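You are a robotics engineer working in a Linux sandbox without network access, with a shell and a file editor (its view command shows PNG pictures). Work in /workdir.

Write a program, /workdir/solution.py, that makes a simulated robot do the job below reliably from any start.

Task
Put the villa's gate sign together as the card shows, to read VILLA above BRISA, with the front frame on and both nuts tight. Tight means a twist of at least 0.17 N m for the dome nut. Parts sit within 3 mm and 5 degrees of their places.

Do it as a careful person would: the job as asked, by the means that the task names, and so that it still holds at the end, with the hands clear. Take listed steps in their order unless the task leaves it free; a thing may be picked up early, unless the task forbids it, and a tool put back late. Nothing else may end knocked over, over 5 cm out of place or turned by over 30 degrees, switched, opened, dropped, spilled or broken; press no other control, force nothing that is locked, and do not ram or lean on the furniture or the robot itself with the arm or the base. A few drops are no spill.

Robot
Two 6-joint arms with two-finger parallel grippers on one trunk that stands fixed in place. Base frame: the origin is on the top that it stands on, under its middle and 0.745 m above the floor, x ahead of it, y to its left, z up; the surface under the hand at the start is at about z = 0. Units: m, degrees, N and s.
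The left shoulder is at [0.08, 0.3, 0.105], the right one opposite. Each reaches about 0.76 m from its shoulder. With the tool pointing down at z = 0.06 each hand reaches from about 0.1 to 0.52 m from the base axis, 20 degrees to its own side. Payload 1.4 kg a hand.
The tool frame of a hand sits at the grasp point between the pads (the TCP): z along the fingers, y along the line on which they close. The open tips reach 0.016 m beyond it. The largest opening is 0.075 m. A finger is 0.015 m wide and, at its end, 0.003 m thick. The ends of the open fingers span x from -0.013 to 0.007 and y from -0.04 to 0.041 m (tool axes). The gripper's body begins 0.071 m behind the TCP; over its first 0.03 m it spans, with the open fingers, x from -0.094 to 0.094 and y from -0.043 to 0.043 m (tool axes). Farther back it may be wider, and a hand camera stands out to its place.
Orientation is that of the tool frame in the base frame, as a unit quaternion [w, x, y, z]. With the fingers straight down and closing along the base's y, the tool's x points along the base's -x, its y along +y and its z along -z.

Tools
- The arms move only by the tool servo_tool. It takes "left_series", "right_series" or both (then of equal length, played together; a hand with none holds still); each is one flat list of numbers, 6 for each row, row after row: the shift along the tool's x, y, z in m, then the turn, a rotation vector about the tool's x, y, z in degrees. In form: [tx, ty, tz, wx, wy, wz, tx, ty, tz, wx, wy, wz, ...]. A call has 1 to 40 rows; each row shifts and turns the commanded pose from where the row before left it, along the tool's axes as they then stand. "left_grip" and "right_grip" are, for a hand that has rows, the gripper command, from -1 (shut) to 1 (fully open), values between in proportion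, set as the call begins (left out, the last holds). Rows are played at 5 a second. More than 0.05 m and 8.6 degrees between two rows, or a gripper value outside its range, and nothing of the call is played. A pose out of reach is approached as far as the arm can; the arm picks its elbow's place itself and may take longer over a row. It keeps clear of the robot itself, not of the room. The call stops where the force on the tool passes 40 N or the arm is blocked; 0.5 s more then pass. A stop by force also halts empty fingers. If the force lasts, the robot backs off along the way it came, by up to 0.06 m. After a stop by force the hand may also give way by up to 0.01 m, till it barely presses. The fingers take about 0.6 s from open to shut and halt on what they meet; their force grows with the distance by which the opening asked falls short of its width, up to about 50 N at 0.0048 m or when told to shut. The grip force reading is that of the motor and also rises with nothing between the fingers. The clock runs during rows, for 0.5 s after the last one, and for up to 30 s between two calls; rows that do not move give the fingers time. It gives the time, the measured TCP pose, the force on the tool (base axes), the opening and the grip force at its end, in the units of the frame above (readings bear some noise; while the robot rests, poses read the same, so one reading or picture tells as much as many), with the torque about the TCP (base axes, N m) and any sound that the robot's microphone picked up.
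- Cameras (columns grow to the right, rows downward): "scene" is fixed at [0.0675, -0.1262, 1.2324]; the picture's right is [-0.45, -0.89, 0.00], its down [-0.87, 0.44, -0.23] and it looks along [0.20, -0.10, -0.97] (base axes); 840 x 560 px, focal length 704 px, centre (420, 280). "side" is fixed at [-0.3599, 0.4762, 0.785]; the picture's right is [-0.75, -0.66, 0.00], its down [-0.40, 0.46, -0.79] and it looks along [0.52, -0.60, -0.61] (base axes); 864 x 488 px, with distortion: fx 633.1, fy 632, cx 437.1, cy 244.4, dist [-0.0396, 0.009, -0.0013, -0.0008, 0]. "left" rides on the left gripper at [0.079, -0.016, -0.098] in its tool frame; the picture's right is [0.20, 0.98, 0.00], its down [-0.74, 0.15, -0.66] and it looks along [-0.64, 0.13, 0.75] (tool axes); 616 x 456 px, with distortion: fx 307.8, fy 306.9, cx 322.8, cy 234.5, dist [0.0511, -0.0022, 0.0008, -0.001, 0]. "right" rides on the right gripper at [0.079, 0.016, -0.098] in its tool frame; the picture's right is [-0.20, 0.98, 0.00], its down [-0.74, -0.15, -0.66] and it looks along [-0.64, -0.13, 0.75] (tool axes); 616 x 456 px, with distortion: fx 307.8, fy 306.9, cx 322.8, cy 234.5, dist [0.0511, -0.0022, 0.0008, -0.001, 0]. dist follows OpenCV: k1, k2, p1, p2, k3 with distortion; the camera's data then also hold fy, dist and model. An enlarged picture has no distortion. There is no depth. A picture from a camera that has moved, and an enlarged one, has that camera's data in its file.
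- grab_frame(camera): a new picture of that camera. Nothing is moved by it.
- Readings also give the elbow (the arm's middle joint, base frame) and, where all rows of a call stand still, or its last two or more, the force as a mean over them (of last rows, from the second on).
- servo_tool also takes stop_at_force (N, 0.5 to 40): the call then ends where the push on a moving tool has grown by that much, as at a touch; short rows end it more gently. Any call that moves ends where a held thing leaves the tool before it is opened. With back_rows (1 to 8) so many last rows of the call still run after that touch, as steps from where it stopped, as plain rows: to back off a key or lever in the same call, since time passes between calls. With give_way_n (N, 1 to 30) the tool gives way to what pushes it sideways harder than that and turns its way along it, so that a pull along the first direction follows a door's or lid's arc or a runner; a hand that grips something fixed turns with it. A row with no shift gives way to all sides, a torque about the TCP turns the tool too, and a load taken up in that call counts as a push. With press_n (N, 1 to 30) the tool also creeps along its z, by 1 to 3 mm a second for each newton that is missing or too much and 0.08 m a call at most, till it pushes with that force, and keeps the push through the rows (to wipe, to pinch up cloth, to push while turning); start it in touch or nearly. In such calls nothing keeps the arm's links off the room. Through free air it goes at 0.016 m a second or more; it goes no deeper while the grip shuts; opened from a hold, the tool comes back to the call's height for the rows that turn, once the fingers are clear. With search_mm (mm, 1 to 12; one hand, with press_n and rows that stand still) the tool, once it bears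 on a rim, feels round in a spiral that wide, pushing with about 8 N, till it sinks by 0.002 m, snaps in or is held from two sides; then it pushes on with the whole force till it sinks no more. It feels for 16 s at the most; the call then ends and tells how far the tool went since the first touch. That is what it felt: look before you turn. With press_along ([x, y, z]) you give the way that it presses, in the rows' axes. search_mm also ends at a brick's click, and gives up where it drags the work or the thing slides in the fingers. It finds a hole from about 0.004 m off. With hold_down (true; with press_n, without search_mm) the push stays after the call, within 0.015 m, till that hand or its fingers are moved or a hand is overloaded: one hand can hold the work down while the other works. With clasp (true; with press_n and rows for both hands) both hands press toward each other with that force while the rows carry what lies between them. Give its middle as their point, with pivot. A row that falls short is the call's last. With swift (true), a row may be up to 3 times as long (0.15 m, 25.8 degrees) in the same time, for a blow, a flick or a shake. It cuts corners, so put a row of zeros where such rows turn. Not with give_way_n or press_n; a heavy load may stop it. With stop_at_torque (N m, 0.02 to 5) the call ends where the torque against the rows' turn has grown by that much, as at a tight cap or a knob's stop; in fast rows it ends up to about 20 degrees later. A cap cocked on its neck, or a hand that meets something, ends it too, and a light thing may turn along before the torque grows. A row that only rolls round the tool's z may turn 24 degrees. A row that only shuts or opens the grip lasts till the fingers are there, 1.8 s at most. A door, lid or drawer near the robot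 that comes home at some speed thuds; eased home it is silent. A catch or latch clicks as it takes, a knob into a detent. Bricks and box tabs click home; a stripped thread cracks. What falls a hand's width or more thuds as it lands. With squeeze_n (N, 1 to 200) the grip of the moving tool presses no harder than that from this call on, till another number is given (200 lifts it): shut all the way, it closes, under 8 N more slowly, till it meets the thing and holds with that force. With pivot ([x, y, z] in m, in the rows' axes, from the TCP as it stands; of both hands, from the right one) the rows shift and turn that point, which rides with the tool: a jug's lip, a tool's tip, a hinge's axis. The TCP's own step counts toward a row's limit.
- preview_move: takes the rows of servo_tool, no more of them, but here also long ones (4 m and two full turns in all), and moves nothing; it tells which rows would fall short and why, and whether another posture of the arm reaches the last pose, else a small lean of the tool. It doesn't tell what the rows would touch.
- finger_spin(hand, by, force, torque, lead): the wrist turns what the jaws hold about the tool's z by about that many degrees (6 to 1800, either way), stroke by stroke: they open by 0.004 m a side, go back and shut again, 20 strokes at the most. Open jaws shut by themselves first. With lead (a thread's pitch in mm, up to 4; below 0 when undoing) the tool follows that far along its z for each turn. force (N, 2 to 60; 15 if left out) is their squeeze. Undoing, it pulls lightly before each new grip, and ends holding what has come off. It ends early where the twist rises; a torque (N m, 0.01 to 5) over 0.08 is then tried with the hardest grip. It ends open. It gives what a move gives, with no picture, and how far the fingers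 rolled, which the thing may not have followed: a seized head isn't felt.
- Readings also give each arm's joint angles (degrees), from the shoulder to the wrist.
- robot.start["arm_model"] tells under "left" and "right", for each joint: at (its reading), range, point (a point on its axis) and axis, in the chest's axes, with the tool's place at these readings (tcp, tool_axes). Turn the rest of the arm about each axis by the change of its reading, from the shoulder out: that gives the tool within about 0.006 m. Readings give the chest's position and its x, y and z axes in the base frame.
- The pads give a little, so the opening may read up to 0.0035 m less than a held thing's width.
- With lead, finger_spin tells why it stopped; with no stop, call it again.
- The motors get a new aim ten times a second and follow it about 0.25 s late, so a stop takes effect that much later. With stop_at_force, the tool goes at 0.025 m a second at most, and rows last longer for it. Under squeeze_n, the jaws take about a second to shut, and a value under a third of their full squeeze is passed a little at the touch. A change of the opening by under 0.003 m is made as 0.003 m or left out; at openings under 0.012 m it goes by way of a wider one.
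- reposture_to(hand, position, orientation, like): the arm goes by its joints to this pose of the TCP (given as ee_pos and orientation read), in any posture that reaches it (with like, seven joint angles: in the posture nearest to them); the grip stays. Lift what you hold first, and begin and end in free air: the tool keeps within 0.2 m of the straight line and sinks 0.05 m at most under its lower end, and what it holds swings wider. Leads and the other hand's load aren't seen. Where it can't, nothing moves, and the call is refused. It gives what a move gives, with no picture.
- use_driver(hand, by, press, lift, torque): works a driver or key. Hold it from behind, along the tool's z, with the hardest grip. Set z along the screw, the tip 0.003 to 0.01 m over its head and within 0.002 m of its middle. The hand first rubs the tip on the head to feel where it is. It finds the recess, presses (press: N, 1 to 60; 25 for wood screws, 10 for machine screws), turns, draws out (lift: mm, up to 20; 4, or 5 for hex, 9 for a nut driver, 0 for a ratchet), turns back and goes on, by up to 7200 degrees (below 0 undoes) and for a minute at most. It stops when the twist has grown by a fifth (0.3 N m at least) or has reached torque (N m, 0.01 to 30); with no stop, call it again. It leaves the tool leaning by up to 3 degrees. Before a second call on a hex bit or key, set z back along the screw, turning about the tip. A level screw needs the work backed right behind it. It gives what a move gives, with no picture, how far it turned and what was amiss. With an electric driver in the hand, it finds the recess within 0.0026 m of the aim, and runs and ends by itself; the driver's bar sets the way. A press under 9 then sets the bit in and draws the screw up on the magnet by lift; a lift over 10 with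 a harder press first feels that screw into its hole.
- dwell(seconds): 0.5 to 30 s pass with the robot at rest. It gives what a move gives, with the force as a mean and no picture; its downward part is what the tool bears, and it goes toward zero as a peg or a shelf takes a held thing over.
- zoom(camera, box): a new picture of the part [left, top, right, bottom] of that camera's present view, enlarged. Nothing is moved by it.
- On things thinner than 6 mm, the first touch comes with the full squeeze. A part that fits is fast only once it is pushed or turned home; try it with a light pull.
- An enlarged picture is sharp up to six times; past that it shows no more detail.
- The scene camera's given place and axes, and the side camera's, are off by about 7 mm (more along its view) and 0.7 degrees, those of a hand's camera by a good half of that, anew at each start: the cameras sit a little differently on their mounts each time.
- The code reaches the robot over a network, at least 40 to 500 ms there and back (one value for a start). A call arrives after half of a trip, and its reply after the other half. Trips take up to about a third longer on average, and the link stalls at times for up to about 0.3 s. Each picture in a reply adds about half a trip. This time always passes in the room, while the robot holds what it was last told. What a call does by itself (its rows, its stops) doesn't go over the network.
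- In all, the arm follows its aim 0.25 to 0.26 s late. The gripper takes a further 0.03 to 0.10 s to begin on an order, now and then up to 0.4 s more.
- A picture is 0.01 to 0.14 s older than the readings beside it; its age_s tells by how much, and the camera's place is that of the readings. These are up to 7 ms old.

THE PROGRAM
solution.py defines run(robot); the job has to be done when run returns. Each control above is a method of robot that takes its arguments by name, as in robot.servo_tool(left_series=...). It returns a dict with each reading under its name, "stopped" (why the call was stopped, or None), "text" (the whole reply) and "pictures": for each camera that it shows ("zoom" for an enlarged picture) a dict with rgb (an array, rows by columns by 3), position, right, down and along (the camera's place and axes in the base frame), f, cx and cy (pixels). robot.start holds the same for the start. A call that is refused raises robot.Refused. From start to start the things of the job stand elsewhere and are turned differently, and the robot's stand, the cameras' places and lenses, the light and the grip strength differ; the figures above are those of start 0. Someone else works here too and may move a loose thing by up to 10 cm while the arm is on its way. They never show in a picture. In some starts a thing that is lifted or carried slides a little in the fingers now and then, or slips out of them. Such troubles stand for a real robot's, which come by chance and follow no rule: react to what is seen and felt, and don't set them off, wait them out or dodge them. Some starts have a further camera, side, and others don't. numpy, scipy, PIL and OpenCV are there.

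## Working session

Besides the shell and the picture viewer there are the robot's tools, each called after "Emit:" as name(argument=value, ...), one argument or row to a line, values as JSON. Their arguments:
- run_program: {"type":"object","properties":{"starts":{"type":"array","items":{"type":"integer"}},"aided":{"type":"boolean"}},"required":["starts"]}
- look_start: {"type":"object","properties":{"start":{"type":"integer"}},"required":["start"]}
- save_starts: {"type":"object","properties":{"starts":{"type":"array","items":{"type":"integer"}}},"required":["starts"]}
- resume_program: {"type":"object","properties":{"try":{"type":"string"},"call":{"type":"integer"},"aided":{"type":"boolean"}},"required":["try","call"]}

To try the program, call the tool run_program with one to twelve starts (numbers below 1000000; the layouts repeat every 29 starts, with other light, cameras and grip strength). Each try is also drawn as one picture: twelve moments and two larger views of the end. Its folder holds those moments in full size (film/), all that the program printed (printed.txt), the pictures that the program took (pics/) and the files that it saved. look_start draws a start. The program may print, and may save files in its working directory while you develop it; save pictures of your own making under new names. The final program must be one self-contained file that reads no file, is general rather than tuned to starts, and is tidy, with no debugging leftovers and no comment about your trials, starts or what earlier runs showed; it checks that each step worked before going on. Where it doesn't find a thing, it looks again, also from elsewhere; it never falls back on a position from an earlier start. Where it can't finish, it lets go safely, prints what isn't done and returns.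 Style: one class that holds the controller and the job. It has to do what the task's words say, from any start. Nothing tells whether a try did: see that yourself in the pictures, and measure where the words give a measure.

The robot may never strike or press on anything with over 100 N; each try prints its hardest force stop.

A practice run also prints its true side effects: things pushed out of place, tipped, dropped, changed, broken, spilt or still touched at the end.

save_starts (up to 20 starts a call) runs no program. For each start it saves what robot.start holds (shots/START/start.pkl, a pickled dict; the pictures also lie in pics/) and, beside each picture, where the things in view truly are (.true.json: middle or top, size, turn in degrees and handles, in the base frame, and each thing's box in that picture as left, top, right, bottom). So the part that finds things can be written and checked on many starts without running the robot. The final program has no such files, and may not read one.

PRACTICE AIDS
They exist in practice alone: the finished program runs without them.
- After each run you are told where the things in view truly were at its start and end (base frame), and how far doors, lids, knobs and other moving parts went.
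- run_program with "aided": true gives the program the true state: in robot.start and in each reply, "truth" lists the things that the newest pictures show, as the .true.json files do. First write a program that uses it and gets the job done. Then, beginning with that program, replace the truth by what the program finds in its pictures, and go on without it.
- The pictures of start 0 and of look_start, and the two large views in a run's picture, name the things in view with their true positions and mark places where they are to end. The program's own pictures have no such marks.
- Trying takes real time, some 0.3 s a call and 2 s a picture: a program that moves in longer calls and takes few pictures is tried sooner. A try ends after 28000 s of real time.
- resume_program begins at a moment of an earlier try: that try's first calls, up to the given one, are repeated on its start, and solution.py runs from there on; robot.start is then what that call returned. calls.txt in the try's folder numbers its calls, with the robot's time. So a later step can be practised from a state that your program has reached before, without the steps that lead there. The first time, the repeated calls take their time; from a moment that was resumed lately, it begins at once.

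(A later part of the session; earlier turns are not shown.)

```bash
cd /workdir && cat parts/c_grasp.py && sed -n 1,420p parts/d_class.py
```

```text
# ---------------------------------------------------------------- grasps and the room that the hand takes

HOVER, TRAY_END, STAGE_ROOM = 45, 76.2, 52
RADIUS = {"tile": 34, "nut": 16, "sign": 125, "frame": 115}
SHAPES = {"tile": [TILE_SHAPE], "nut": [disc(0, 0, 13)], "frame": FRAME_SHAPES}
HEIGHT = {"tile": TILE_TOP, "nut": NUT_TOP, "frame": FRAME_TOP}
UNDERSIDE = {"tile": box((-15, 0, 15), (-29, -10, 10, 29)), "nut": prism(disc(0, 0, 13)[::3], 0, 0),
             "frame": np.vstack([box(np.linspace(-85, 85, 11), np.linspace(-70, 70, 9)), box((-113, -100, 100, 113), (-9, 9))])}
HAND_BODY = np.vstack([box(np.linspace(-94, 6, 5), (-44, -22, 0, 22, 44), (-70, -100)), box((63, 95), (-30, 0, 30), (-82, -114)),
                       box((25,), (-12, 12), (-110,)), box((-76, -44, -12), (-32, 0, 32), (-140, -190))])
WRIST_BODY = box((-40, 20, 80), (-45, 45), (-45, 20, 85))
FOREARM_BODY = box((60, 130, 200), (-35, 35), (15,))


def hand_points(opening, width):
    """Points of the hand in the tool frame, for fingers that go from an opening to a width."""
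    fingers = [box(np.linspace(far, 6, 3), np.outer((1, -1), (width / 2 + 2.6, opening / 2, opening / 2 + thick)).ravel(), (z,))
               for z, far, thick in ((TIP, -6, 3), (4, -16, 5), (-11, -30, 8), (-32, -48, 17), (-60, -75, 26))]
    return np.vstack(fingers + [HAND_BODY])


HAND_MARGIN = np.clip(0.14 * (TIP - hand_points(0, 0)[:, 2]), 0, 10)


def make_grasps(ways, leans):
    """Ways are (place of the fingertips, turn, width, opening, cost, whether it serves to mount the part)."""
    return [{"tool": shift(*tips) @ shift(z=3.5 * abs(np.sin(lean * DEG))) @ turn(2, yaw * DEG) @ DOWN
             @ turn(1, -lean * DEG) @ shift(z=-TIP), "width": width, "opening": opening,
             "points": hand_points(opening, width), "closed": hand_points(width + 4, width), "cost": cost + (lean / 12) ** 2, "mounts": mounts and abs(lean) <= most}
            for tips, yaw, width, opening, cost, mounts, most in ways for lean in leans]


GRASPS = {
    "tile": make_grasps([((0, 0, 5.2), yaw, 58, opening, cost, True, 24) for yaw in (0, 180) for opening, cost in ((72, 0), (64, 2))]
                        + [((0, y, 3.5), yaw, 30, opening, cost + abs(y) / 6, False, 0) for yaw in (90, 270)
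                           for y in (0, 14, -14) for opening, cost in ((44, 0.5), (36, 2.5))],
                        (0, 8, -8, 16, -16, 24, -24, 32, -32)),
    "nut": make_grasps([((0, 0, 2.8), yaw, 25.5, 42, 0, True, 0) for yaw in range(0, 360, 15)], (0, 10, -10, 20, -20, 30, -30)),
    "frame": make_grasps([((0, y, 0.6), yaw, width, 30, cost, True, 16) for yaw in (0, 180)
                          for y, width, cost in ((0, 13.8, 0), (65.35, 10.7, 5), (-65.35, 10.7, 5))], (0, 8, -8, 16, -16, 24, -24)),
}


def height_at(heights, points):
    cells = np.nan_to_num((points[..., :2] - MAP[::2]) / CELL).astype(int)
    return heights[np.clip(cells[..., 1], 0, heights.shape[0] - 1), np.clip(cells[..., 0], 0, heights.shape[1] - 1)]


def headroom(heights, points, needed=0):
    return (points[..., 2] - needed - height_at(heights, points)).min(-1)


def robot_heights():
    """The robot's own plates, pedestals and mast."""
    heights = np.zeros(plane_grid(*MAP, CELL).shape[:2], np.float32)
    for hand in SIDE:
        paint(heights, arm_base(hand), rectangle(-36, 36, -100, 100), 12, 0)
        paint(heights, arm_base(hand), disc(0, 0, 46), 150, 0)
    paint(heights, np.eye(4), disc(0, 0, 50), 30, 0)
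    paint(heights, np.eye(4), disc(0, 0, 28), 900, 0)
    return heights


# ---------------------------------------------------------------- the controller

# Doubt about an arm before it has seen anything: joint zeros, place of its base, place of its fingertips.
ARM_DOUBT = np.r_[np.full(6, 1.5 * DEG), 14, 14, 4, 0.8 * DEG, 0.8 * DEG, DEG, 1, 1, 1]
# Every joint ends a move coming from the side of RUN_UP, so that friction and backlash always leave the same lag.
RUN_UP = np.array([1.2, -1.2, -1.6, 2.4, 1.2, 1.2]) * DEG
FRICTION = np.sign(RUN_UP) * 0.25 * DEG
LIFTING = np.array([False, True, True, True, False, False])
RAISED = np.array([0, 0, 90, 85, 90, 0]) * DEG
UNITS = np.array([1000, 1000, 1000, DEG, DEG, DEG])


class GateSign:
    """A step that goes wrong raises RuntimeError; the job then lets go, surveys the table and carries on."""

    def __init__(self, robot):
        self.robot, self.reading = robot, dict(robot.start)
        self.lens = dict(robot.start["pictures"])
        self.mount = {hand: inverse(self.read_pose(hand)) @ camera_pose(self.lens[hand]) for hand in SIDE}
        self.errors = {hand: np.zeros(len(ARM_DOUBT)) for hand in SIDE}
        self.doubt = {hand: np.diag(ARM_DOUBT ** 2) for hand in SIDE}
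        self.aim = {hand: self.joints(hand) for hand in SIDE}
        self.lag = {hand: np.zeros(6) for hand in SIDE}
        self.calibrated, self.oriented, self.parked = set(), set(), set()
        self.fixtures = robot_heights()
        self.scenery = np.full_like(self.fixtures, np.nan)
        self.sign, self.loose, self.held = None, [], None
        self.tiles, self.frame, self.nuts = {}, None, {}
        self.avoided = []

    # ---- readings and the model of each arm

    def call(self, tool, **arguments):
        reply = getattr(self.robot, tool)(**arguments)
        self.reading.update(reply)
        self.count = getattr(self, "count", 0) + 1  #D
        return reply

    def read_pose(self, hand):
        w, x, y, z = self.reading[hand + "_orientation"]
        return pose(Rotation.from_quat([x, y, z, w]).as_matrix(), np.multiply(self.reading[hand + "_ee_pos"], 1000))

    def joints(self, hand):
        q = solve(hand, self.read_pose(hand))
        if np.isnan(q).any():
            q = np.delete(self.reading[hand + "_joint angles"], 2) * DEG
            if hand == "left":
                q = q * (-1, 1, 1, 1, -1, -1) + (0, 0, 0, 0, np.pi, 0)
        return q

    def opening(self, hand):
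        return self.reading[hand + "_grip_width"] * 1000

    def true_pose(self, hand, q, errors=None):
        e = self.errors[hand] if errors is None else errors
        base = arm_base(hand) @ to_pose(e[..., 6:12]) @ inverse(arm_base(hand))
        return base @ forward(hand, q + e[..., :6]) @ pose(p=e[..., 12:])

    def joints_for(self, hand, T):
        e = self.errors[hand]
        base = arm_base(hand) @ inverse(to_pose(e[6:12])) @ inverse(arm_base(hand))
        return solve(hand, base @ T @ pose(p=-e[12:])) - e[:6]

    def tool(self, hand):
        return self.true_pose(hand, self.joints(hand))

    def learn(self, hand, seen, mapped):
        """Corrects the arm's model by how a flat-lying part is seen against where the survey has it."""
        q, steps = self.joints(hand), np.diag(ARM_DOUBT) * 1e-3
        relative = inverse(self.tool(hand)) @ seen
        miss = to_vector(inverse(mapped) @ self.true_pose(hand, q, self.errors[hand] + np.vstack([0 * ARM_DOUBT, steps])) @ relative)
        J = (miss[1:] - miss[0]).T / np.diag(steps)
        noise = np.diag(np.array([4, 4, 0.6, 0.35 * DEG, 0.35 * DEG, DEG]) ** 2)
        for rows in ([2, 3, 4], [0, 1, 5]):
            H, P = J[rows], self.doubt[hand]
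            spread = np.linalg.inv(H @ P @ H.T + noise[np.ix_(rows, rows)])
            if miss[0, rows] @ spread @ miss[0, rows] > 25:
                break
            gain = P @ H.T @ spread
            change = -gain @ miss[0, rows]
            self.errors[hand], self.doubt[hand] = self.errors[hand] + change, P - gain @ H @ P
            miss[0] += J @ change
        return self.tool(hand) @ relative

    # ---- moving

    def play(self, hand, path, **options):
        """Leads the arm's command from where it is through joint postures."""
        poses = forward(hand, np.vstack([self.aim[hand], path, path[-1]]))
        rows = to_vector(inverse(poses[:-1]) @ poses[1:]) / UNITS
        self.parked.discard(hand)
        for chunk in np.array_split(rows, (len(rows) + 39) // 40):
            reply = self.call("servo_tool", **{hand + "_series": chunk.ravel().tolist()}, **options)
            if reply["stopped"]:
                self.aim[hand] = self.joints(hand)
                raise RuntimeError(f"the {hand} arm was stopped: {reply['stopped']}")
        self.aim[hand] = path[-1]

    def densify(self, hand, stations, step):
        """Postures along straight joint paths after the first station, at most step mm apart, slow at both ends."""
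        fine = np.vstack([np.linspace(a, b, 40) for a, b in zip(stations, stations[1:])])
        poses = forward(hand, fine)
        moves = to_vector(inverse(poses[:-1]) @ poses[1:])
        sizes = np.maximum(np.linalg.norm(moves[:, :3], axis=1), np.linalg.norm(moves[:, 3:], axis=1) * step / (7 * DEG))
        length = np.r_[0, np.cumsum(sizes + 1e-9)]
        count = int(length[-1] / step) + 1
        paces = np.ones(count) if count < 3 else np.r_[0.35, 0.7, np.ones(count - 1), 0.7, 0.35]
        marks = np.cumsum(paces) / paces.sum() * length[-1]
        return np.stack([np.interp(marks, length, column) for column in fine.T], 1)

    def posture(self, hand, T):
        q = self.joints_for(hand, T)
        if leeway(q) < 0.5 * DEG:
            raise RuntimeError(f"a pose is out of the {hand} arm's reach")
        return q

    def arrive(self, hand, stations, step, trust, **options):
        """Goes through stations to a last one, by way of the run-up, and notes how far the joints stay behind."""
        goal = stations[-1]
        start = np.clip(goal + RUN_UP, JOINT_LOW, JOINT_HIGH)
        path = self.densify(hand, [self.aim[hand], *stations[:-1], start], step)
        self.play(hand, np.vstack([path, goal + np.outer((1, 0.6, 0.25, 0), start - goal)]), **options)
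        self.trace(f"lag {np.round((goal - self.joints(hand)) / DEG, 2)} was {np.round(self.lag[hand] / DEG, 2)}")  #D
        self.lag[hand] += trust * np.clip(goal - self.joints(hand) - self.lag[hand], -1.5 * DEG, 1.5 * DEG)

    def steer(self, hand, target):
        """A short move through free air to a true tool pose."""
        self.arrive(hand, [self.posture(hand, target) + self.lag[hand]], 12, 0.5)

    def sink(self, hand, target):
        """Goes straight down to a true tool pose, or until something holds the soft arm up. Returns the height left."""
        goal = np.where(LIFTING, self.posture(hand, target) + self.lag[hand], self.aim[hand] + FRICTION)
        self.play(hand, self.densify(hand, [np.where(LIFTING, self.aim[hand], goal), goal], 4))
        self.trace(f"sunk to {v6(inverse(target) @ self.tool(hand))}")  #D
        return self.tip_height(hand) - apply(target, [(0, 0, TIP)])[0, 2]

    def nudge(self, hand, *shifts):
        """Shifts the command by each of a few small offsets from where it is now."""
        change = [self.posture(hand, pose(p=offset) @ self.tool(hand)) - self.joints(hand) for offset in shifts]
        self.play(hand, self.aim[hand] + np.array(change))

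    def tip_height(self, hand):
        return apply(self.tool(hand), [(0, 0, TIP)])[0, 2]

    def miss(self, hand, target, lever):
        """How far the fingertips, or what they hold at a lever's length, are from a target. Height counts for less."""
        here, there = self.tool(hand) @ shift(z=TIP), target @ shift(z=TIP)
        tilt_x, tilt_y, yaw = to_vector(here @ inverse(there))[3:]
        x, y, z = here[:3, 3] - there[:3, 3]
        return max(np.hypot(x, y), abs(z) / 2.5, lever * abs(yaw), lever * np.hypot(tilt_x, tilt_y) / 2)

    def grip(self, hand, opening, rows=3):
        self.call("servo_tool", **{hand + "_series": [0.0] * 6 * rows, hand + "_grip": float(opening / 37.5 - 1)})

    def room(self, hand, q, heights, points):
        """The least spare height under the hand and the forearm in each posture."""
        _, fore, wrist, _ = links(hand, q + self.errors[hand][:6])
        arm = np.concatenate([apply(fore, FOREARM_BODY), apply(wrist, WRIST_BODY)], -2)
        return np.minimum(headroom(heights, apply(self.true_pose(hand, q), points), HAND_MARGIN), headroom(heights, arm, 10))

    def travel(self, hand, goal, opening=None):
        """Goes to a posture by the lowest route that keeps the hand and its load clear of everything."""
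        heights, now = self.heights(self.held, 12), self.joints(hand)
        width = max(self.opening(hand), opening or 0)
        routes = []
        for rises in sorted(((a, b) for a in (0, 0.15, 0.35, 0.65, 1) for b in (0, 0.15, 0.35, 0.65, 1)), key=sum):
            stations = [q + rise * (RAISED - q) * (0, 1, 1, 1, 1, 0) for q, rise in zip((now, goal + RUN_UP), rises)] + [goal]
            path = self.densify(hand, [now] + stations, 8)
            spare = self.room(hand, path, heights, hand_points(width, self.opening(hand)))
            if self.held:
                load = apply(self.true_pose(hand, path) @ self.held["hold"], UNDERSIDE[self.held["kind"]])
                spare = np.minimum(spare, headroom(heights, load))
            routes.append((np.maximum(12 - spare, 0).sum(), stations))
            if routes[-1][0] == 0:
                break
        self.trace(f"travel {hand} {np.round(goal / DEG)} routes {len(routes)} worst {min(r[0] for r in routes):.0f}")  #D
        self.aim[hand] += 0.3 * (now - self.aim[hand])
        self.arrive(hand, min(routes, key=lambda route: route[0])[1], 24 if self.held else 36, 1,
                    **({} if opening is None else {hand + "_grip": float(opening / 37.5 - 1)}))

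    def park(self, hand, swing=142):
        if hand not in self.parked or swing != 142:
            self.travel(hand, np.array([swing * SIDE[hand], 15, 72, 82, 90, 0]) * DEG if swing == 142
                        else RAISED + (swing * SIDE[hand] * DEG, 0, 0, 0, 0, 0), 75)
            if swing == 142:
                self.parked.add(hand)

    def take_turn(self, hand):
        for other in SIDE:
            if other != hand:
                self.park(other)

    @staticmethod
    def above(T, height):
        """A tool pose lifted straight up at first, and then along the tool's axis."""
        return shift(z=min(height, 18)) @ T @ shift(z=-max(height - 18, 0))

    def rise(self, hand, lift=HOVER):
        """Lifts the hand off its work, as far as it reaches."""
        goals = self.joints_for(hand, np.array([self.above(self.tool(hand), height) for height in np.linspace(0, lift, 6)]))
        goals = goals[np.logical_and.accumulate(leeway(goals) > 0)]
        if len(goals) > 1:
            offset = np.where(LIFTING, self.lag[hand] + 2 * FRICTION, self.aim[hand] - self.joints(hand))
            self.play(hand, np.vstack([goals[0], self.densify(hand, list(goals), 10)]) + offset)

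    # ---- looking

    def eye(self, camera):
        return self.tool(camera) @ self.mount[camera] if camera in SIDE else camera_pose(self.lens[camera])

    def look(self, camera, centre=None, radius=None):
        """An undistorted picture of a camera's whole field, or enlarged round a point."""
        lens = self.lens[camera]
        size = np.array(lens["rgb"].shape[1::-1], float)
        middle, half = size / 2, size / 2
        if centre is not None:
            uv, depth = project({**lens, "pose": self.eye(camera)}, [centre])
            half = size / 2 * np.clip(radius * lens["f"] / depth[0] / (size[1] / 2), 0.15, 1)
            middle = np.clip(uv[0], half, size - half)
        picture = self.call("zoom", camera=camera, box=np.round(np.r_[middle - half, middle + half]).astype(int).tolist())
        view = make_view(picture["pictures"]["zoom"], self.eye(camera))
        if camera in SIDE and camera in self.calibrated:
            hide(view, [apply(self.tool(camera), block) for block in hand_blocks(self.opening(camera))])
        return view

    def calibrate(self, hand):
        """Finds where the hand's camera really sits, from the outline of its open fingers."""
        view = self.look(hand, apply(self.tool(hand), [(0, 0, -5)])[0], 58)
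        view["pose"] = self.mount[hand]
        model = partial(finger_edges, opening=self.opening(hand))
        T, share, count = locate(view, model, np.eye(4), 12, (5, 5, 5, 0.3, 0.3, 0.3))
        self.note(f"fingers {hand} {v6(T)} {share:.2f} {count}", view, [(model, T)])  #D
        if share > 0.8 and count > 60:
            self.mount[hand] = inverse(T) @ self.mount[hand]
            self.calibrated.add(hand)

    def identify(self, camera, kind, guess):
        """Takes a close look at a likely place. Returns the part that lies there, if any."""
        near = camera in SIDE
        view = self.look(camera, guess[:3, 3], RADIUS[kind] + 25)
        again = spot(view, kind, guess[2, 3], np.repeat(guess[:2, 3], 2) + (-16, 16, -16, 16))
        tilt = 0.01 if kind == "nut" else 3 if near else 0.5
        T, share, count = locate(view, EDGES[kind], again[0][1] if again else guess, 6,
                                 (6, 6, 15 if kind != "nut" else 0.5, tilt, tilt, 0.01 if kind == "nut" else 6))
        letter, lead, likeness = read_letter(view, T) if kind == "tile" else (None, 1, 1)
        self.note(f"seen {kind} {letter} {v6(T)} share {share:.2f} {count} letter {likeness:.2f} {lead:.2f}", view, [(EDGES[kind], T)])  #D
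        if share < 0.4 or count < 25 or likeness < 0.55 or lead < 0.05:
            return None
        eye = view["pose"][:3, 3]
        T[:3, 3] = eye + (T[:3, 3] - eye) * (eye[2] - guess[2, 3]) / (eye[2] - T[2, 3])
        T = level(T, guess[2, 3])
        return {"kind": kind, "letter": letter, "pose": T, "mapped": None if near or kind == "nut" else T}

    def missing(self):
        """What has still to be found: kinds of parts, and letters for the tiles."""
        wanted = Counter(letter for row, word in enumerate(WORDS) for i, letter in enumerate(word) if (row, i) not in self.tiles)
        wanted.update(sign=self.sign is None, frame=self.frame is None, nut=2 - len(self.nuts))
        return wanted - Counter(part["letter"] or part["kind"] for part in self.loose)

    def search(self, camera):
        """Adds what a camera shows to the map and to the list of parts."""
        view = self.look(camera)
        for kind in ("sign", "frame", "tile", "nut"):
            places = spot(view, kind, REST_TOP * (kind == "frame"), (-80, 680, -780, 780))
            for likeness, guess in places[:16 if kind == "tile" else 5]:
                if likeness < 0.36 or not any(key == kind or (kind == "tile" and len(key) == 1) for key in self.missing()):
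                    break
                taken = [part["pose"] for part in self.loose if part["kind"] == kind]
                if self.sign is not None:
                    taken += [self.sign["pose"] @ T for T in self.tiles.values()] * (kind == "tile")
                    taken += [self.sign["pose"] @ shift(STUD_X * end) for end in self.nuts] * (kind == "nut")
                    taken += [self.sign["pose"]] * (kind == "frame" and len(self.tiles) < 10)
                if any(gap(guess, T) < (45 if camera in SIDE else 20) for T in taken):
                    continue
                part = self.identify(camera, kind, guess)
                if part and kind == "sign":
                    self.sign = part
                elif part and (part["letter"] or kind) in self.missing():
                    self.loose.append(part)
        frames = [part["pose"] for part in self.loose if part["kind"] == "frame"]
        chart = scenery(view, self.sign and self.sign["pose"], frames[0] if frames else self.rest)
        self.scenery = np.where(np.isnan(self.scenery), chart, self.scenery)

    def survey(self):
        """Finds the loose parts afresh, moving the arms out of the way as long as something is missing."""
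        self.loose = []
        for swing in (142, 75, 30):
            for hand in SIDE:
                self.park(hand, swing)
                if hand not in self.calibrated:
                    self.calibrate(hand)
            self.search("scene")
            if not self.missing() and len(self.calibrated) == 2:
                break
        self.note(f"survey: missing {dict(self.missing())}", chart=True)  #D
        if self.missing():
            raise RuntimeError("not found: " + ", ".join(self.missing()))

    rest = None

    def heights(self, without=None, margin=2):
        """A map of how high everything stands. What no camera has shown counts as high as a pot."""
        heights = np.zeros_like(self.fixtures)
        for part in self.loose:
            if part is not without:
                for shape in SHAPES[part["kind"]]:
                    top = apply(part["pose"], prism(shape, 0, HEIGHT[part["kind"]]))[:, 2].max()
                    paint(heights, part["pose"], shape, max(top, HEIGHT[part["kind"]]), 0)
        if self.sign:
            T = level(self.sign["pose"])
            for shape in SIGN_SHAPES:
                paint(heights, T, shape, PLATE_TOP, 0)
            for end in (1, -1):
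                paint(heights, T, disc(STUD_X * end, 0, 13 if end in self.nuts else 4), STUD_TOP + 18 * (end in self.nuts), 0)
            for tile in self.tiles.values():
                paint(heights, T @ tile, TILE_SHAPE * 0.94, PLATE_TOP + TILE_TOP, 0)
        kernel = cv2.getStructuringElement(cv2.MORPH_ELLIPSE, (2 * margin // CELL | 1,) * 2)
        return np.maximum(cv2.dilate(np.maximum(heights, self.fixtures), kernel), np.nan_to_num(self.scenery, nan=POT_TOP))

    def sight(self, hand, part, radius, view=None):
        """Renews a part's pose, in the frame of this arm's model, from its own camera."""
        kind = part["kind"]
        view = view or self.look(hand, part["pose"][:3, 3], RADIUS[kind] + radius + 4)
        model = self.sign_model if kind == "sign" else EDGES[kind]
        angle = 5 if radius > 8 else 0.5
        slack = (radius, radius, 0.15, 0.01, 0.01, 0.01) if kind == "nut" else (radius, radius, radius, angle, angle, angle)
        T, share, count = locate(view, model, part["pose"], radius, slack)
        self.note(f"sight {kind} moved {v6(inverse(part['pose']) @ T)} {share:.2f} {count}", view, [(model, T)])  #D
        if share < 0.45 or count < 20 or (kind == "tile" and radius > 8 and read_letter(view, T)[0] != part["letter"]):
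            raise RuntimeError(f"the {kind} is not where it was")
        if radius > 8 and part["mapped"] is not None:
            T = self.learn(hand, T, part["mapped"])
        part["pose"] = T

    def sign_model(self, eye):
        """The edges of the sign with what has been put on it."""
        edges = [sign_edges(eye, self.frame is not None)]
        if len(self.tiles) == 10:
            for T in self.tiles.values():
                points, along, colour = tile_edges(eye)
                keep = (np.abs(points[:, 0]) < 14) & (np.abs(points[:, 1]) < 26)
                edges.append((apply(T, points)[keep][::2], (along @ T[:3, :3].T)[keep][::2], colour[keep][::2]))
        return tuple(np.vstack(column) for column in zip(*edges))

    def hover(self, hand, goal, height, tolerance, look, lever=30):
        """Comes to rest over a goal, again and again until a look shows the hand to be close enough."""
        for attempt in range(8):
            self.steer(hand, self.above(goal(), height))
            look()
            self.trace(f"hover {height}: miss {self.miss(hand, self.above(goal(), height), lever):.2f} {v6(inverse(self.above(goal(), height) @ shift(z=TIP)) @ self.tool(hand) @ shift(z=TIP))}")  #D
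            if self.miss(hand, self.above(goal(), height), lever) < tolerance * (1 + attempt / 6):
                return
        raise RuntimeError("the hand does not settle over its goal")

    # ---- planning

    def effort(self, hand, poses, grasps, heights, fingers, spare):
        """What it costs to use each grasp (columns) on a part at each pose (rows); infinite where it cannot be done."""
        tools = poses[:, None] @ np.array([grasp["tool"] for grasp in grasps])
        points = np.array([grasp[fingers] for grasp in grasps])
        cost = np.zeros(tools.shape[:2])
        for height in (HOVER, 0, 18, 32):
            rows, columns = np.nonzero(np.isfinite(cost))
            q = self.joints_for(hand, self.above(tools[rows, columns], height))
            free = leeway(q) / DEG
            fine = free > spare
            fine[fine] = self.room(hand, q[fine], heights, points[columns[fine]]) > -0.5
            cost[rows, columns] = np.where(fine, np.maximum(cost[rows, columns], 12 / np.maximum(free, 1)), np.inf)
        for other, T in self.avoided:
            if other == hand:
                cost[(np.abs(tools - T)[..., :3].max((-1, -2)) < 0.1) & (gap(tools, T) < 25)] += 25
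        return cost

    def plan(self, part, goals, heights):
        """The best next move of a part: (cost, hand, grasp, pose, whether that pose is a goal or only on the way)."""
        grasps, moves, picks, ends = GRASPS[part["kind"]], [], {}, {}
        own = np.array([grasp["cost"] for grasp in grasps])
        for hand in SIDE:
            picks[hand] = own + self.effort(hand, part["pose"][None], grasps, heights, "points", 4)[0]
            end = self.effort(hand, goals, grasps, heights, "closed", 4) + [0 if grasp["mounts"] else np.inf for grasp in grasps]
            ends[hand] = own + end.min(0)
            i = (picks[hand] + ends[hand]).argmin()
            moves.append((picks[hand][i] + ends[hand][i], hand, grasps[i], goals[end[:, i].argmin()], True))
        return min(moves, key=lambda move: move[0]), picks, ends

    def detour(self, part, goals, heights, picks, ends):
        """The best move of a part to a pose on the table from which its goal is easier to reach."""
        grasps, stages, moves = GRASPS[part["kind"]], self.stages(part, heights), [(np.inf,)]

        def best_few(costs, count):
            return [i for i in np.argsort(costs)[:count] if np.isfinite(costs[i]) and len(stages)]

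        onward = 40 + np.maximum(*(gap(stages, arm_base(hand)) for hand in SIDE)) / 30
        for hand in SIDE:
            chosen = best_few(ends[hand], 4)
            if chosen:
                cost = ends[hand][chosen] + 2 * self.effort(hand, stages, [grasps[i] for i in chosen], heights, "points", 12)
                onward = np.minimum(onward, cost.min(1))
        onward += 6 + (gap(stages, part["pose"]) + gap(stages, goals[0])) / 250
        for hand in SIDE:
            for i in best_few(picks[hand], 4):
                cost = picks[hand][i] + self.effort(hand, stages, [grasps[i]], heights, "points", 8)[:, 0] + onward
                moves.append((cost.min(), hand, grasps[i], stages[cost.argmin()], False))
        return min(moves, key=lambda move: move[0])

    def stages(self, part, heights):
        """Poses on the bare table, among the robot and the parts, where a part can be set down for a new grasp."""
        clear = cv2.distanceTransform((heights == 0).astype(np.uint8), cv2.DIST_L2, 5) * CELL
        anchors = [T[:2, 3] for T in [self.sign["pose"], *map(arm_base, SIDE)] + [other["pose"] for other in self.loose]]
        hull = cv2.convexHull(np.float32(anchors + self.ground))
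        spots = plane_grid(90, 540, -620, 620, 30).reshape(-1, 3)
        spots = [p for p in spots[height_at(clear, spots) > RADIUS[part["kind"]] + 22] if cv2.pointPolygonTest(hull, p[:2].tolist(), False) > 0]
        return np.array([flat(x, y, yaw * DEG) for x, y, _ in spots for yaw in range(0, 360, 30)]).reshape(-1, 4, 4)

    ground = []

    # ---- handling
```

```bash
cd /workdir && sed -n 420,680p parts/d_class.py; cat parts/z_debug.py; cat exp/x5.py exp/x6.py; cat offline.py
```

```text
    def get_bearings(self, hand):
        """Looks at a few parts from well above, so that the arm's model is good before the hand goes low."""
        self.oriented.add(hand)
        heights, seen = self.heights(margin=40), []
        for part in sorted([self.sign] + self.loose, key=lambda part: abs(gap(part["pose"], arm_base(hand)) - 300)):
            if len(seen) == 3 or part["mapped"] is None or any(gap(part["pose"], T) < 130 for T in seen):
                continue
            tools = flat(*part["pose"][:2, 3], np.arange(0, 360, 20) * DEG, 85) @ DOWN
            q = self.joints_for(hand, tools)
            fine = (leeway(q) > 5 * DEG) & (self.room(hand, np.nan_to_num(q), heights, hand_points(75, 75)) > 25)
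            if fine.any():
                self.travel(hand, q[fine][np.abs(q[fine, 5] - (len(seen) - 1) * 50 * DEG).argmin()], 75)
                self.sight(hand, part, 45)
                seen.append(part["pose"])
        for part in [self.sign] + self.loose:
            if part["mapped"] is not None:
                part["pose"] = part["mapped"]

    def pick(self, hand, part, grasp):
        def goal():
            return part["pose"] @ grasp["tool"]

        self.travel(hand, self.posture(hand, self.above(goal(), HOVER)), grasp["opening"])
        self.sight(hand, part, 25)
        part["mapped"] = None
        self.hover(hand, goal, 15, 1.2, lambda: self.sight(hand, part, 5))
        if self.sink(hand, goal()) > 2.5:
            raise RuntimeError(f"the fingers do not get down to the {part['kind']}")
        self.sight(hand, part, 5)
        self.grip(hand, 0, 4)
        self.held = part
        part.update(hand=hand, width=self.opening(hand), hold=inverse(grasp["tool"]))
        _v = self.look(hand, part["pose"][:3, 3], RADIUS[part["kind"]] + 8); _r = locate(_v, EDGES[part["kind"]], part["pose"], 3, (3,) * 6)  #D
        self.note(f"grip moved it {v6(inverse(part['pose']) @ _r[0])} {_r[1]:.2f}; planned {v6(inverse(self.tool(hand) @ part['hold']) @ _r[0])}", _v, [(EDGES[part["kind"]], _r[0])])  #D
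        self.note(f"gripped {self.opening(hand):.1f} force {self.reading[hand + '_finger_force']}")  #D
        if not grasp["width"] - 4.5 < part["width"] < grasp["width"] + 1.5:
            raise RuntimeError(f"the fingers did not close on the {part['kind']}")
        self.rise(hand)
        self.check_hold(hand, self.look(hand, (self.tool(hand) @ part["hold"])[:3, 3], RADIUS[part["kind"]] + 8), 5)

    def check_hold(self, hand, view, radius):
        """Measures how the held part sits in the fingers, then masks it in the view."""
        part, tool = self.held, self.tool(hand)
        kind = part["kind"]
        if self.opening(hand) < part["width"] - 3:
            self.held = None
            raise RuntimeError(f"the {kind} has slipped out of the fingers")
        slack = (2, 2, 0.1, 0.01, 0.01, 0.01) if kind == "nut" else (radius / 2,) * 6
        same = fit([view], EDGES[kind], tool @ part["hold"], slack, (0.6, 0.6))
        T, share, count = locate(view, EDGES[kind], tool @ part["hold"], radius, slack)
        if count < 1.05 * same[2]:
            T, share, count = same
        if share < 0.6 and kind != "nut":
            T, share, count = max([(T, share, count)] + [
                locate(view, EDGES[kind], tool @ shift(z=12) @ turn(1, angle * DEG) @ shift(z=-12) @ part["hold"], 10, (5,) * 6)
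                for angle in (0, 8, -8, 16, -16, 28, -28)], key=lambda result: result[2])
        self.note(f"hold {kind} changed {v6(inverse(tool @ part['hold']) @ T)} {share:.2f} {count}", view, [(EDGES[kind], T)])  #D
        if share < 0.4:
            raise RuntimeError(f"the {kind} is not seen in the fingers")
        part["hold"] = inverse(tool) @ T
        hide(view, [apply(T, prism(shape + np.sign(shape - shape.mean(0)), 0, HEIGHT[kind])) for shape in SHAPES[kind]])

    def release(self, hand, extra):
        part, self.held = self.held, None
        part["pose"] = self.tool(hand) @ part["hold"]
        self.grip(hand, min(part["width"] + extra, 75))
        self.rise(hand)

    def set_down(self, hand, T):
        """Puts the held part on the bare table."""
        part = self.held
        self.travel(hand, self.posture(hand, self.above(T @ inverse(part["hold"]), HOVER)))
        self.check_hold(hand, self.look(hand), 3)
        goal = T @ inverse(part["hold"])
        self.steer(hand, self.above(goal, 10))
        self.sink(hand, shift(z=-2) @ goal)
        self.release(hand, 12)
        part["pose"] = level(part["pose"])
        self.sight(hand, part, 8)
        part["pose"] = level(part["pose"])

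    def watch(self, hand, radius):
        """One picture that renews both the hold on the carried part and the pose of the sign."""
        view = self.look(hand)
        self.check_hold(hand, view, 3)
        self.sight(hand, self.sign, radius, view)

    def carry(self, hand, place, height=HOVER):
        """Brings the held part over a place on the sign."""
        self.sign["pose"] = self.sign["mapped"]
        self.travel(hand, self.posture(hand, self.above(self.tool_for(place), height)))
        self.watch(hand, 25)

    def on_sign(self, hand):
        """Where the held part is in the sign's frame."""
        return inverse(self.sign["pose"]) @ self.tool(hand) @ self.held["hold"]

    def tool_for(self, place):
        return self.sign["pose"] @ place @ inverse(self.held["hold"])

    # ---- the three steps of the job

    @staticmethod
    def slot_pose(slot, x=None):
        row, i = slot
        return shift((i - 2) * PITCH if x is None else x, ROW_Y * (1 - 2 * row), PLATE_TOP)

    def open_slots(self):
        """Rows are filled from an end, so that all their play is left for the last tile."""
        slots = []
        for row in (0, 1):
            empty = [i for i in range(5) if (row, i) not in self.tiles]
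            slots += [(row, i) for i in sorted({empty[0], empty[-1]})] if empty else []
        return slots

    def slot_cost(self, slot):
        """Starting a row from its second end is a last resort, as its last tile then goes between two others."""
        row, i = slot
        laid = [k for r, k in self.tiles if r == row]
        return 12 * (bool(laid) and i - 1 not in laid and i + 1 not in laid)

    def lay_tile(self, hand, slot, place):
        """Lowers the held tile into its row a little clear of its neighbour and then slides it up against that."""
        row, i = slot
        part = self.held
        low = max([T[0, 3] + 30 for (r, k), T in self.tiles.items() if r == row and k < i], default=15 - TRAY_END)
        high = min([T[0, 3] - 30 for (r, k), T in self.tiles.items() if r == row and k > i], default=TRAY_END - 15)
        left, right = (k in (-1, 5) or (row, k) in self.tiles for k in (i - 1, i + 1))
        entry = (low + high) / 2 + {0: -0.5, 4: 0.5}.get(i, 0) if left and right else low + 3 if left else high - 3
        place = self.slot_pose(slot, entry)
        self.note(f"slot {slot} low {low:.2f} high {high:.2f}")  #D
        self.carry(hand, place)
        self.hover(hand, lambda: self.tool_for(place), 24, 3, lambda: self.watch(hand, 4))
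        for _ in range(3):
            self.hover(hand, lambda: self.tool_for(place), 12, 0.6 if left and right else 0.8, lambda: self.watch(hand, 4))
            tips = apply(inverse(part["hold"]), box((-5.6, 5.6), (0,), (TIP + 0.6,)))[:, 2].min()
            lift = max(WALL_TOP - PLATE_TOP - tips, 0)
            left_over = self.sink(hand, self.tool_for(shift(z=lift) @ place))
            if left_over < 1.8:
                break
        else:
            raise RuntimeError("the tile does not go down into its row")
        if left != right:
            self.nudge(hand, *np.outer((3, 6, 9, 9, 6), self.sign["pose"][:3, 0] * (1 if right else -1)))
        self.watch(hand, 4)  #D
        self.note(f"before release {v6(inverse(place) @ self.on_sign(hand))} lift {lift:.1f}")  #D
        self.release(hand, 6)
        self.check_tile(hand, part, slot)

    def check_tile(self, hand, part, slot):
        view = self.look(hand)
        self.sight(hand, self.sign, 6, view)
        for other, guess in [(slot, self.slot_pose(slot))] + [item for item in self.tiles.items() if item[0][0] == slot[0]]:
            T, share, count = locate(view, laid_tile_edges, self.sign["pose"] @ guess, 4, (3, 3, 1.5, 2, 0.7, 3))
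            T = inverse(self.sign["pose"]) @ T
            off = to_vector(inverse(self.slot_pose(other)) @ T)
            self.note(f"tile {other} off {off / (1, 1, 1, DEG, DEG, DEG)} {share:.2f} {count}", view if other == slot else None, [(laid_tile_edges, self.sign["pose"] @ T)])  #D
            seen = share > 0.5 and count > 40
            if seen and (np.abs(off) < (3.2, 1.5, 1.6, 2.8 * DEG, 4 * DEG, 3 * DEG)).all():
                self.tiles[other] = level(T, PLATE_TOP)
            elif seen or other == slot:
                self.tiles.pop(other, None)
                raise RuntimeError("a tile does not lie flat in its place")
        self.loose = [other for other in self.loose if other is not part]

    def fit_frame(self, hand, _, place):
        part = self.held
        self.carry(hand, place)
        self.hover(hand, lambda: self.tool_for(place), 30, 3, lambda: self.watch(hand, 4), STUD_X)
        for _ in range(4):
            self.hover(hand, lambda: self.tool_for(place), 17, 0.7, lambda: self.watch(hand, 4), STUD_X)
            left_over = self.sink(hand, self.tool_for(place))
            self.watch(hand, 4)
            self.note(f"frame at {left_over:.1f}: {v6(inverse(place) @ self.on_sign(hand))}")  #D
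            if left_over < 2:
                break
        self.release(hand, 10)
        self.frame = place
        self.loose = [other for other in self.loose if other is not part]

    def screw_nut(self, hand, end, place):
        self.carry(hand, place)
        self.hover(hand, lambda: self.tool_for(place), 16, 3, lambda: self.watch(hand, 4), 12)
        self.hover(hand, lambda: self.tool_for(place), 4, 0.5, lambda: self.watch(hand, 4), 12)
        self.note("nut ready", loud=True)  #D
        raise SystemExit  #D

    def next_move(self):
        """The cheapest move that the present step of the job allows, with the way to finish it."""
        sign = self.sign["mapped"]
        self.sign["pose"] = sign
        if len(self.tiles) < 10:
            jobs = [(part, [self.slot_pose(slot)], self.lay_tile, slot, self.slot_cost(slot))
                    for slot in self.open_slots() for part in self.loose if part["letter"] == WORDS[slot[0]][slot[1]]]
        elif self.frame is None:
            jobs = [(part, [place], self.fit_frame, None, 0) for part in self.loose if part["kind"] == "frame"
                    for place in flat(0, 0, np.array([0, np.pi]), BOSS_TOP)]
        else:
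            jobs = [(part, flat(STUD_X * end, 0, np.arange(0, 360, 15) * DEG, STUD_TOP), self.screw_nut, end, 0)
                    for part in self.loose if part["kind"] == "nut" for end in (1, -1) if end not in self.nuts]
        moves, detours = [], []
        for part, places, finish, where, extra in jobs:
            goals, heights = sign @ np.array(places), self.heights(part)
            move, picks, ends = self.plan(part, goals, heights)
            moves.append((move[0] + extra, move, part, finish, where))
            detours.append((min(cost.min() for cost in picks.values()) + extra, (part, goals, heights, picks, ends), finish, where))
        for least, problem, finish, where in sorted(detours, key=lambda item: item[0]):
            if least + 11 < min(item[0] for item in moves):
                move = self.detour(*problem)
                moves.append((move[0], move, problem[0], finish, where))
        return min(moves, key=lambda item: item[0])[1:]

    def advance(self):
        move, part, finish, where = self.next_move()
        if not np.isfinite(move[0]):
            raise RuntimeError(f"no way to reach the {part['kind']}")
        _, hand, grasp, target, final = move
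        self.note(f"== {part['kind']} {part['letter']} at {np.round(v6(part['pose'])[[0, 1, 5]])} {hand} cost {move[0]:.1f} grasp {grasp['width']} {grasp['cost']:.1f} to {where if final and finish != self.fit_frame else np.round(v6(target)[[0, 1, 5]])}", loud=True)  #D
        self.take_turn(hand)
        if hand not in self.oriented:
            return self.get_bearings(hand)
        self.pick(hand, part, grasp)
        if final:
            finish(hand, where, inverse(self.sign["mapped"]) @ target)
        else:
            self.set_down(hand, target)

    def let_go(self):
        """Sets down whatever is held and lifts both hands clear."""
        if self.held:
            hand = self.held["hand"]
            self.release(hand, 6)
        for hand in SIDE:
            if self.tip_height(hand) < 40:
                self.rise(hand)

    def run(self):
        surveyed = False
        for _ in range(8):
            try:
                if not surveyed:
                    self.survey()
                while len(self.nuts) < 2:
                    self.advance()
                break
            except (RuntimeError, self.robot.Refused) as trouble:
                print("Setback:", trouble)
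                self.let_go()
                surveyed = False


def run(robot):
    GateSign(robot).run()


import pickle, os, time, sys
np.set_printoptions(precision=2, suppress=True, linewidth=200)
def v6(T): return to_vector(T) / (1, 1, 1, DEG, DEG, DEG)
def _overlay(view, items, gamma=.7):
    im = (255 * (view['image'][..., 2::-1] / 255.) ** gamma).astype(np.uint8).copy()
    im[view['hidden'] > 0] = im[view['hidden'] > 0] // 4 * 3 + np.array([50, 0, 0], np.uint8)
    for model, T in items:
        pts, n, tg, good = find_edges(view, T, model, .7)
        if not len(pts): continue
        uv, d = project(view, apply(T, pts)); e = np.abs(((tg - uv) * n).sum(1)) * d / view['f']
        for p, g, ee, dd in zip(uv, good, e, d):
            cv2.circle(im, tuple(int(a) for a in (p - .5) * 16), 18, (0, 255, 0) if g and ee < 2.5 * np.hypot(.5 * dd / view['f'], .05) else (0, 0, 255), -1, cv2.LINE_AA, 4)
    return im
def _trace(self, text):
    with open('trace.txt', 'a') as f: f.write(f"{self.count if hasattr(self,'count') else 0} {self.reading.get('clock', 0):.0f}s {text}\n")
def _note(self, text, view=None, items=(), loud=False, chart=False):
    self.notes = getattr(self, 'notes', 0) + 1
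    _trace(self, (f'[{self.notes}] ' if view is not None or chart else '') + text)
    if loud and getattr(self, 'verbose', False): print(text)
    if view is not None:
        im = _overlay(view, items); cv2.putText(im, f'{self.notes} {text[:12]}', (4, 16), 0, .5, (0, 0, 255), 1, cv2.LINE_AA)
        cv2.imwrite(f'n{self.notes:04d}.jpg', im, [cv2.IMWRITE_JPEG_QUALITY, 85])
    if chart:
        H = self.heights(); im = cv2.applyColorMap(np.uint8(np.minimum(np.sqrt(H) * 16, 255)), cv2.COLORMAP_JET)
        cv2.imwrite(f'n{self.notes:04d}.jpg', np.ascontiguousarray(np.swapaxes(im, 0, 1)[::-1, ::-1]))
    if loud or chart:
        state = {k: v for k, v in self.__dict__.items() if k not in ('robot', 'fixtures', 'lens', 'reading', 'scenery', 'survey')}
        state['scenery'] = cv2.imencode('.png', np.nan_to_num(self.scenery, nan=999).astype(np.uint16))[1]
        pickle.dump(state, open(f"state{self.count:04d}.pkl", 'wb'))
GateSign.note, GateSign.trace = _note, _trace
_init = GateSign.__init__
def _resume(self, robot):
    path = '/workdir/resume.txt'
    if robot.start.get('clock', 0) > 1 and os.path.exists(path):
        d, n = open(path).read().split()[:2]
        first = pickle.load(open(f'{d}/first.pkl', 'rb')); start = robot.start
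        class R: pass
        r = R(); r.start = first; _init(self, r); self.robot = robot
        self.__dict__.update(pickle.load(open(f'{d}/state{int(n):04d}.pkl', 'rb')))
        s = cv2.imdecode(self.scenery, -1).astype(np.float32); s[s == 999] = np.nan; self.scenery = s
        self.reading.update(robot.servo_tool(left_series=[0.] * 6)); self.count += 1
        survey = self.survey
        def skip(): del self.survey
        self.survey = skip
    else:
        first = robot.start; _init(self, robot)
    pickle.dump({k: v for k, v in first.items() if k != 'truth'}, open('first.pkl', 'wb'))
GateSign.__init__ = _resume

def run(robot):
    g = GateSign(robot); hand = 'right'
    place = level(g.on_sign(hand), STUD_TOP); place[:2, 3] = 100, 0
    g.held = [p for p in g.loose if p['kind'] == 'nut' and 'hold' in p][0]
    z = [23]
    def show(tag):
        view = g.look(hand); g.sight(hand, g.sign, 4, view)
        view = g.look(hand, apply(g.sign['pose'], [(100, 0, 28)])[0], 24)
        T, share, n = locate(view, nut_edges, g.sign['pose'] @ shift(100, 0, z[0]), 3, (.3, .3, 3, .01, .01, .01))
        g.note('nut', view, [(nut_edges, T)])
        z[0] = (inverse(g.sign['pose']) @ T)[2, 3]
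        g.trace(f"## {tag} tool {v6(inverse(g.sign['pose']) @ g.tool(hand) @ shift(z=TIP) @ DOWN)} nut {v6(inverse(g.sign['pose']) @ T)[:3]} {share:.2f} sign {v6(g.sign['pose'])[[0, 1, 5]]} F {g.reading['right_force']} M {g.reading['right_wrist_torque']} J6 {g.joints(hand)[5] / DEG:.0f} w {g.opening(hand):.1f}")
    def twist(total, step, **kw):
        n = int(abs(total) / step + .5); T = g.tool(hand); axis = g.sign['pose'] @ shift(100, 0, 0)
        axis[:2, 3] = T[:2, 3] if g.held is None else (T @ g.held['hold'])[:2, 3]
        a = np.linspace(0, total, n + 1)[1:]
        qs = g.joints_for(hand, axis @ flat(0, 0, -a * DEG, -a / 360) @ inverse(axis) @ T) + g.aim[hand] - g.joints(hand)
        try: g.play(hand, qs, **kw)
        except RuntimeError as e: g.trace(f'## {e}'); return True
    g.sink(hand, g.tool_for(shift(z=-5.5) @ place)); show('sunk')
    for k in range(14):
        stop = twist(105 - g.joints(hand)[5] / DEG, 7, stop_at_torque=0.15); show(f'turned {k}')
        g.held = None
        if stop: break
        g.grip(hand, 44)
        def goal(yaw): return g.sign['pose'] @ flat(100, 0, yaw, z[0] + 4.5) @ DOWN @ shift(z=-TIP)
        yaws = np.arange(0, 360, 5) * DEG; q = g.joints_for(hand, goal(yaws)); yaw = yaws[np.nanargmin(np.abs(q[:, 5] + 100 * DEG))]
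        now = yaw_of(inverse(g.sign['pose']) @ g.tool(hand) @ DOWN)
        back = g.joints_for(hand, shift(z=8) @ goal(now + np.linspace(0, (yaw - now) % (2 * np.pi), 12)))
        g.arrive(hand, list(back[:-1] + g.lag[hand]) + [g.posture(hand, goal(yaw)) + g.lag[hand]], 12, 1)
        g.sight(hand, g.sign, 4)
        if g.miss(hand, goal(yaw), 12) > 1: g.hover(hand, lambda: goal(yaw), 0, 1, lambda: g.sight(hand, g.sign, 4), 12)
        g.call('servo_tool', right_series=[0.] * 36, right_grip=-1, squeeze_n=15)
    g.note('end', loud=True)

def run(robot):
    g = GateSign(robot); hand = 'right'; g.held = None; g.aim[hand] = g.joints(hand); log = []
    g.sight(hand, g.sign, 6)
    g.call('servo_tool', right_series=[0.] * 24, right_grip=-1, squeeze_n=200)
    y0 = yaw_of(g.tool(hand) @ DOWN); cmd = 0
    for k, step in enumerate([1.5] * 20 + [-1.5] * 26):
        r = g.call('servo_tool', right_series=[0, 0, 0, 0, 0, step] + [0.] * 6); cmd += step
        if k % 3 == 0: g.sight(hand, g.sign, 4)
        g.trace(f"## cmd {cmd:5.1f} turned {(y0 - yaw_of(g.tool(hand) @ DOWN)) / DEG:5.1f} M {r['right_wrist_torque']} F {r['right_force']} sign {v6(g.sign['pose'])[[0, 1, 5]]} w {g.opening(hand):.1f} {r['right_finger_force']}")
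import sys,pickle,time; sys.path.insert(0,'/workdir')
from solution import *; import solution
from tools_plot import things
class R: pass
def make(s):
    r=R(); r.start=pickle.load(open(f'/workdir/shots/{s}/start.pkl','rb')); g=GateSign.__new__(GateSign); solution._init(g,r); g.note=g.trace=lambda *a,**k:None
    th=things(s); v=make_view(r.start['pictures']['scene'],camera_pose(r.start['pictures']['scene']))
    sg=[x for x in th if x['name']=='sign back']
    S=flat(sg[0]['centre'][0]*1000-14,sg[0]['centre'][1]*1000,-90*DEG) if sg else spot(v,'sign',0,(200,450,-400,400))[0][1]
    g.sign=dict(kind='sign',letter=None,pose=S,mapped=S); g.scenery[:]=0; letters=iter(np.random.default_rng(s).permutation(list('VILLABRISA')))
    for x in th:
        k={'letter tile':'tile','dome nut':'nut','front frame':'frame'}.get(x['name']); T=flat(x['centre'][0]*1000,x['centre'][1]*1000,x['yaw']*DEG*(k!='nut'),14*(k=='frame'))
        if k: g.loose.append(dict(kind=k,letter=next(letters) if k=='tile' else None,pose=T,mapped=T))
    for y,rad in ((500,53),(-520,47)): paint(g.scenery,flat(420,S[1,3]+y,0),disc(0,0,rad+15),POT_TOP,0)
    return g
if __name__=='__main__':
  for s in map(int,sys.argv[1:]):
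    g=make(s); out=[]; t=time.time()
    for _ in range(24):
        if len(g.nuts)==2: break
        try: move,part,finish,where=g.next_move()
        except ValueError: out.append('missing'); break
        if not np.isfinite(move[0]): out.append(f"FAIL {part['kind']} {v6(part['pose'])[[0,1,5]]}"); break
        c,h,gr,T,fin=move; out.append(f"{part['kind'][0]}{h[0].upper()}{c:.0f}"+('' if fin else '>'))
        if c>45 and out[-2:-1]==out[-1:]: out.append(f"STUCK {v6(part['pose'])[[0,1,5]]}"); break
        if not fin: part['pose']=T; continue
        g.loose=[p for p in g.loose if p is not part]
        if part['kind']=='tile': g.tiles[where]=g.slot_pose(where)
        elif part['kind']=='frame': g.frame=where
        else: g.nuts[where]=True
    print(s,' '.join(out),f'{time.time()-t:.0f}s',flush=True)
```

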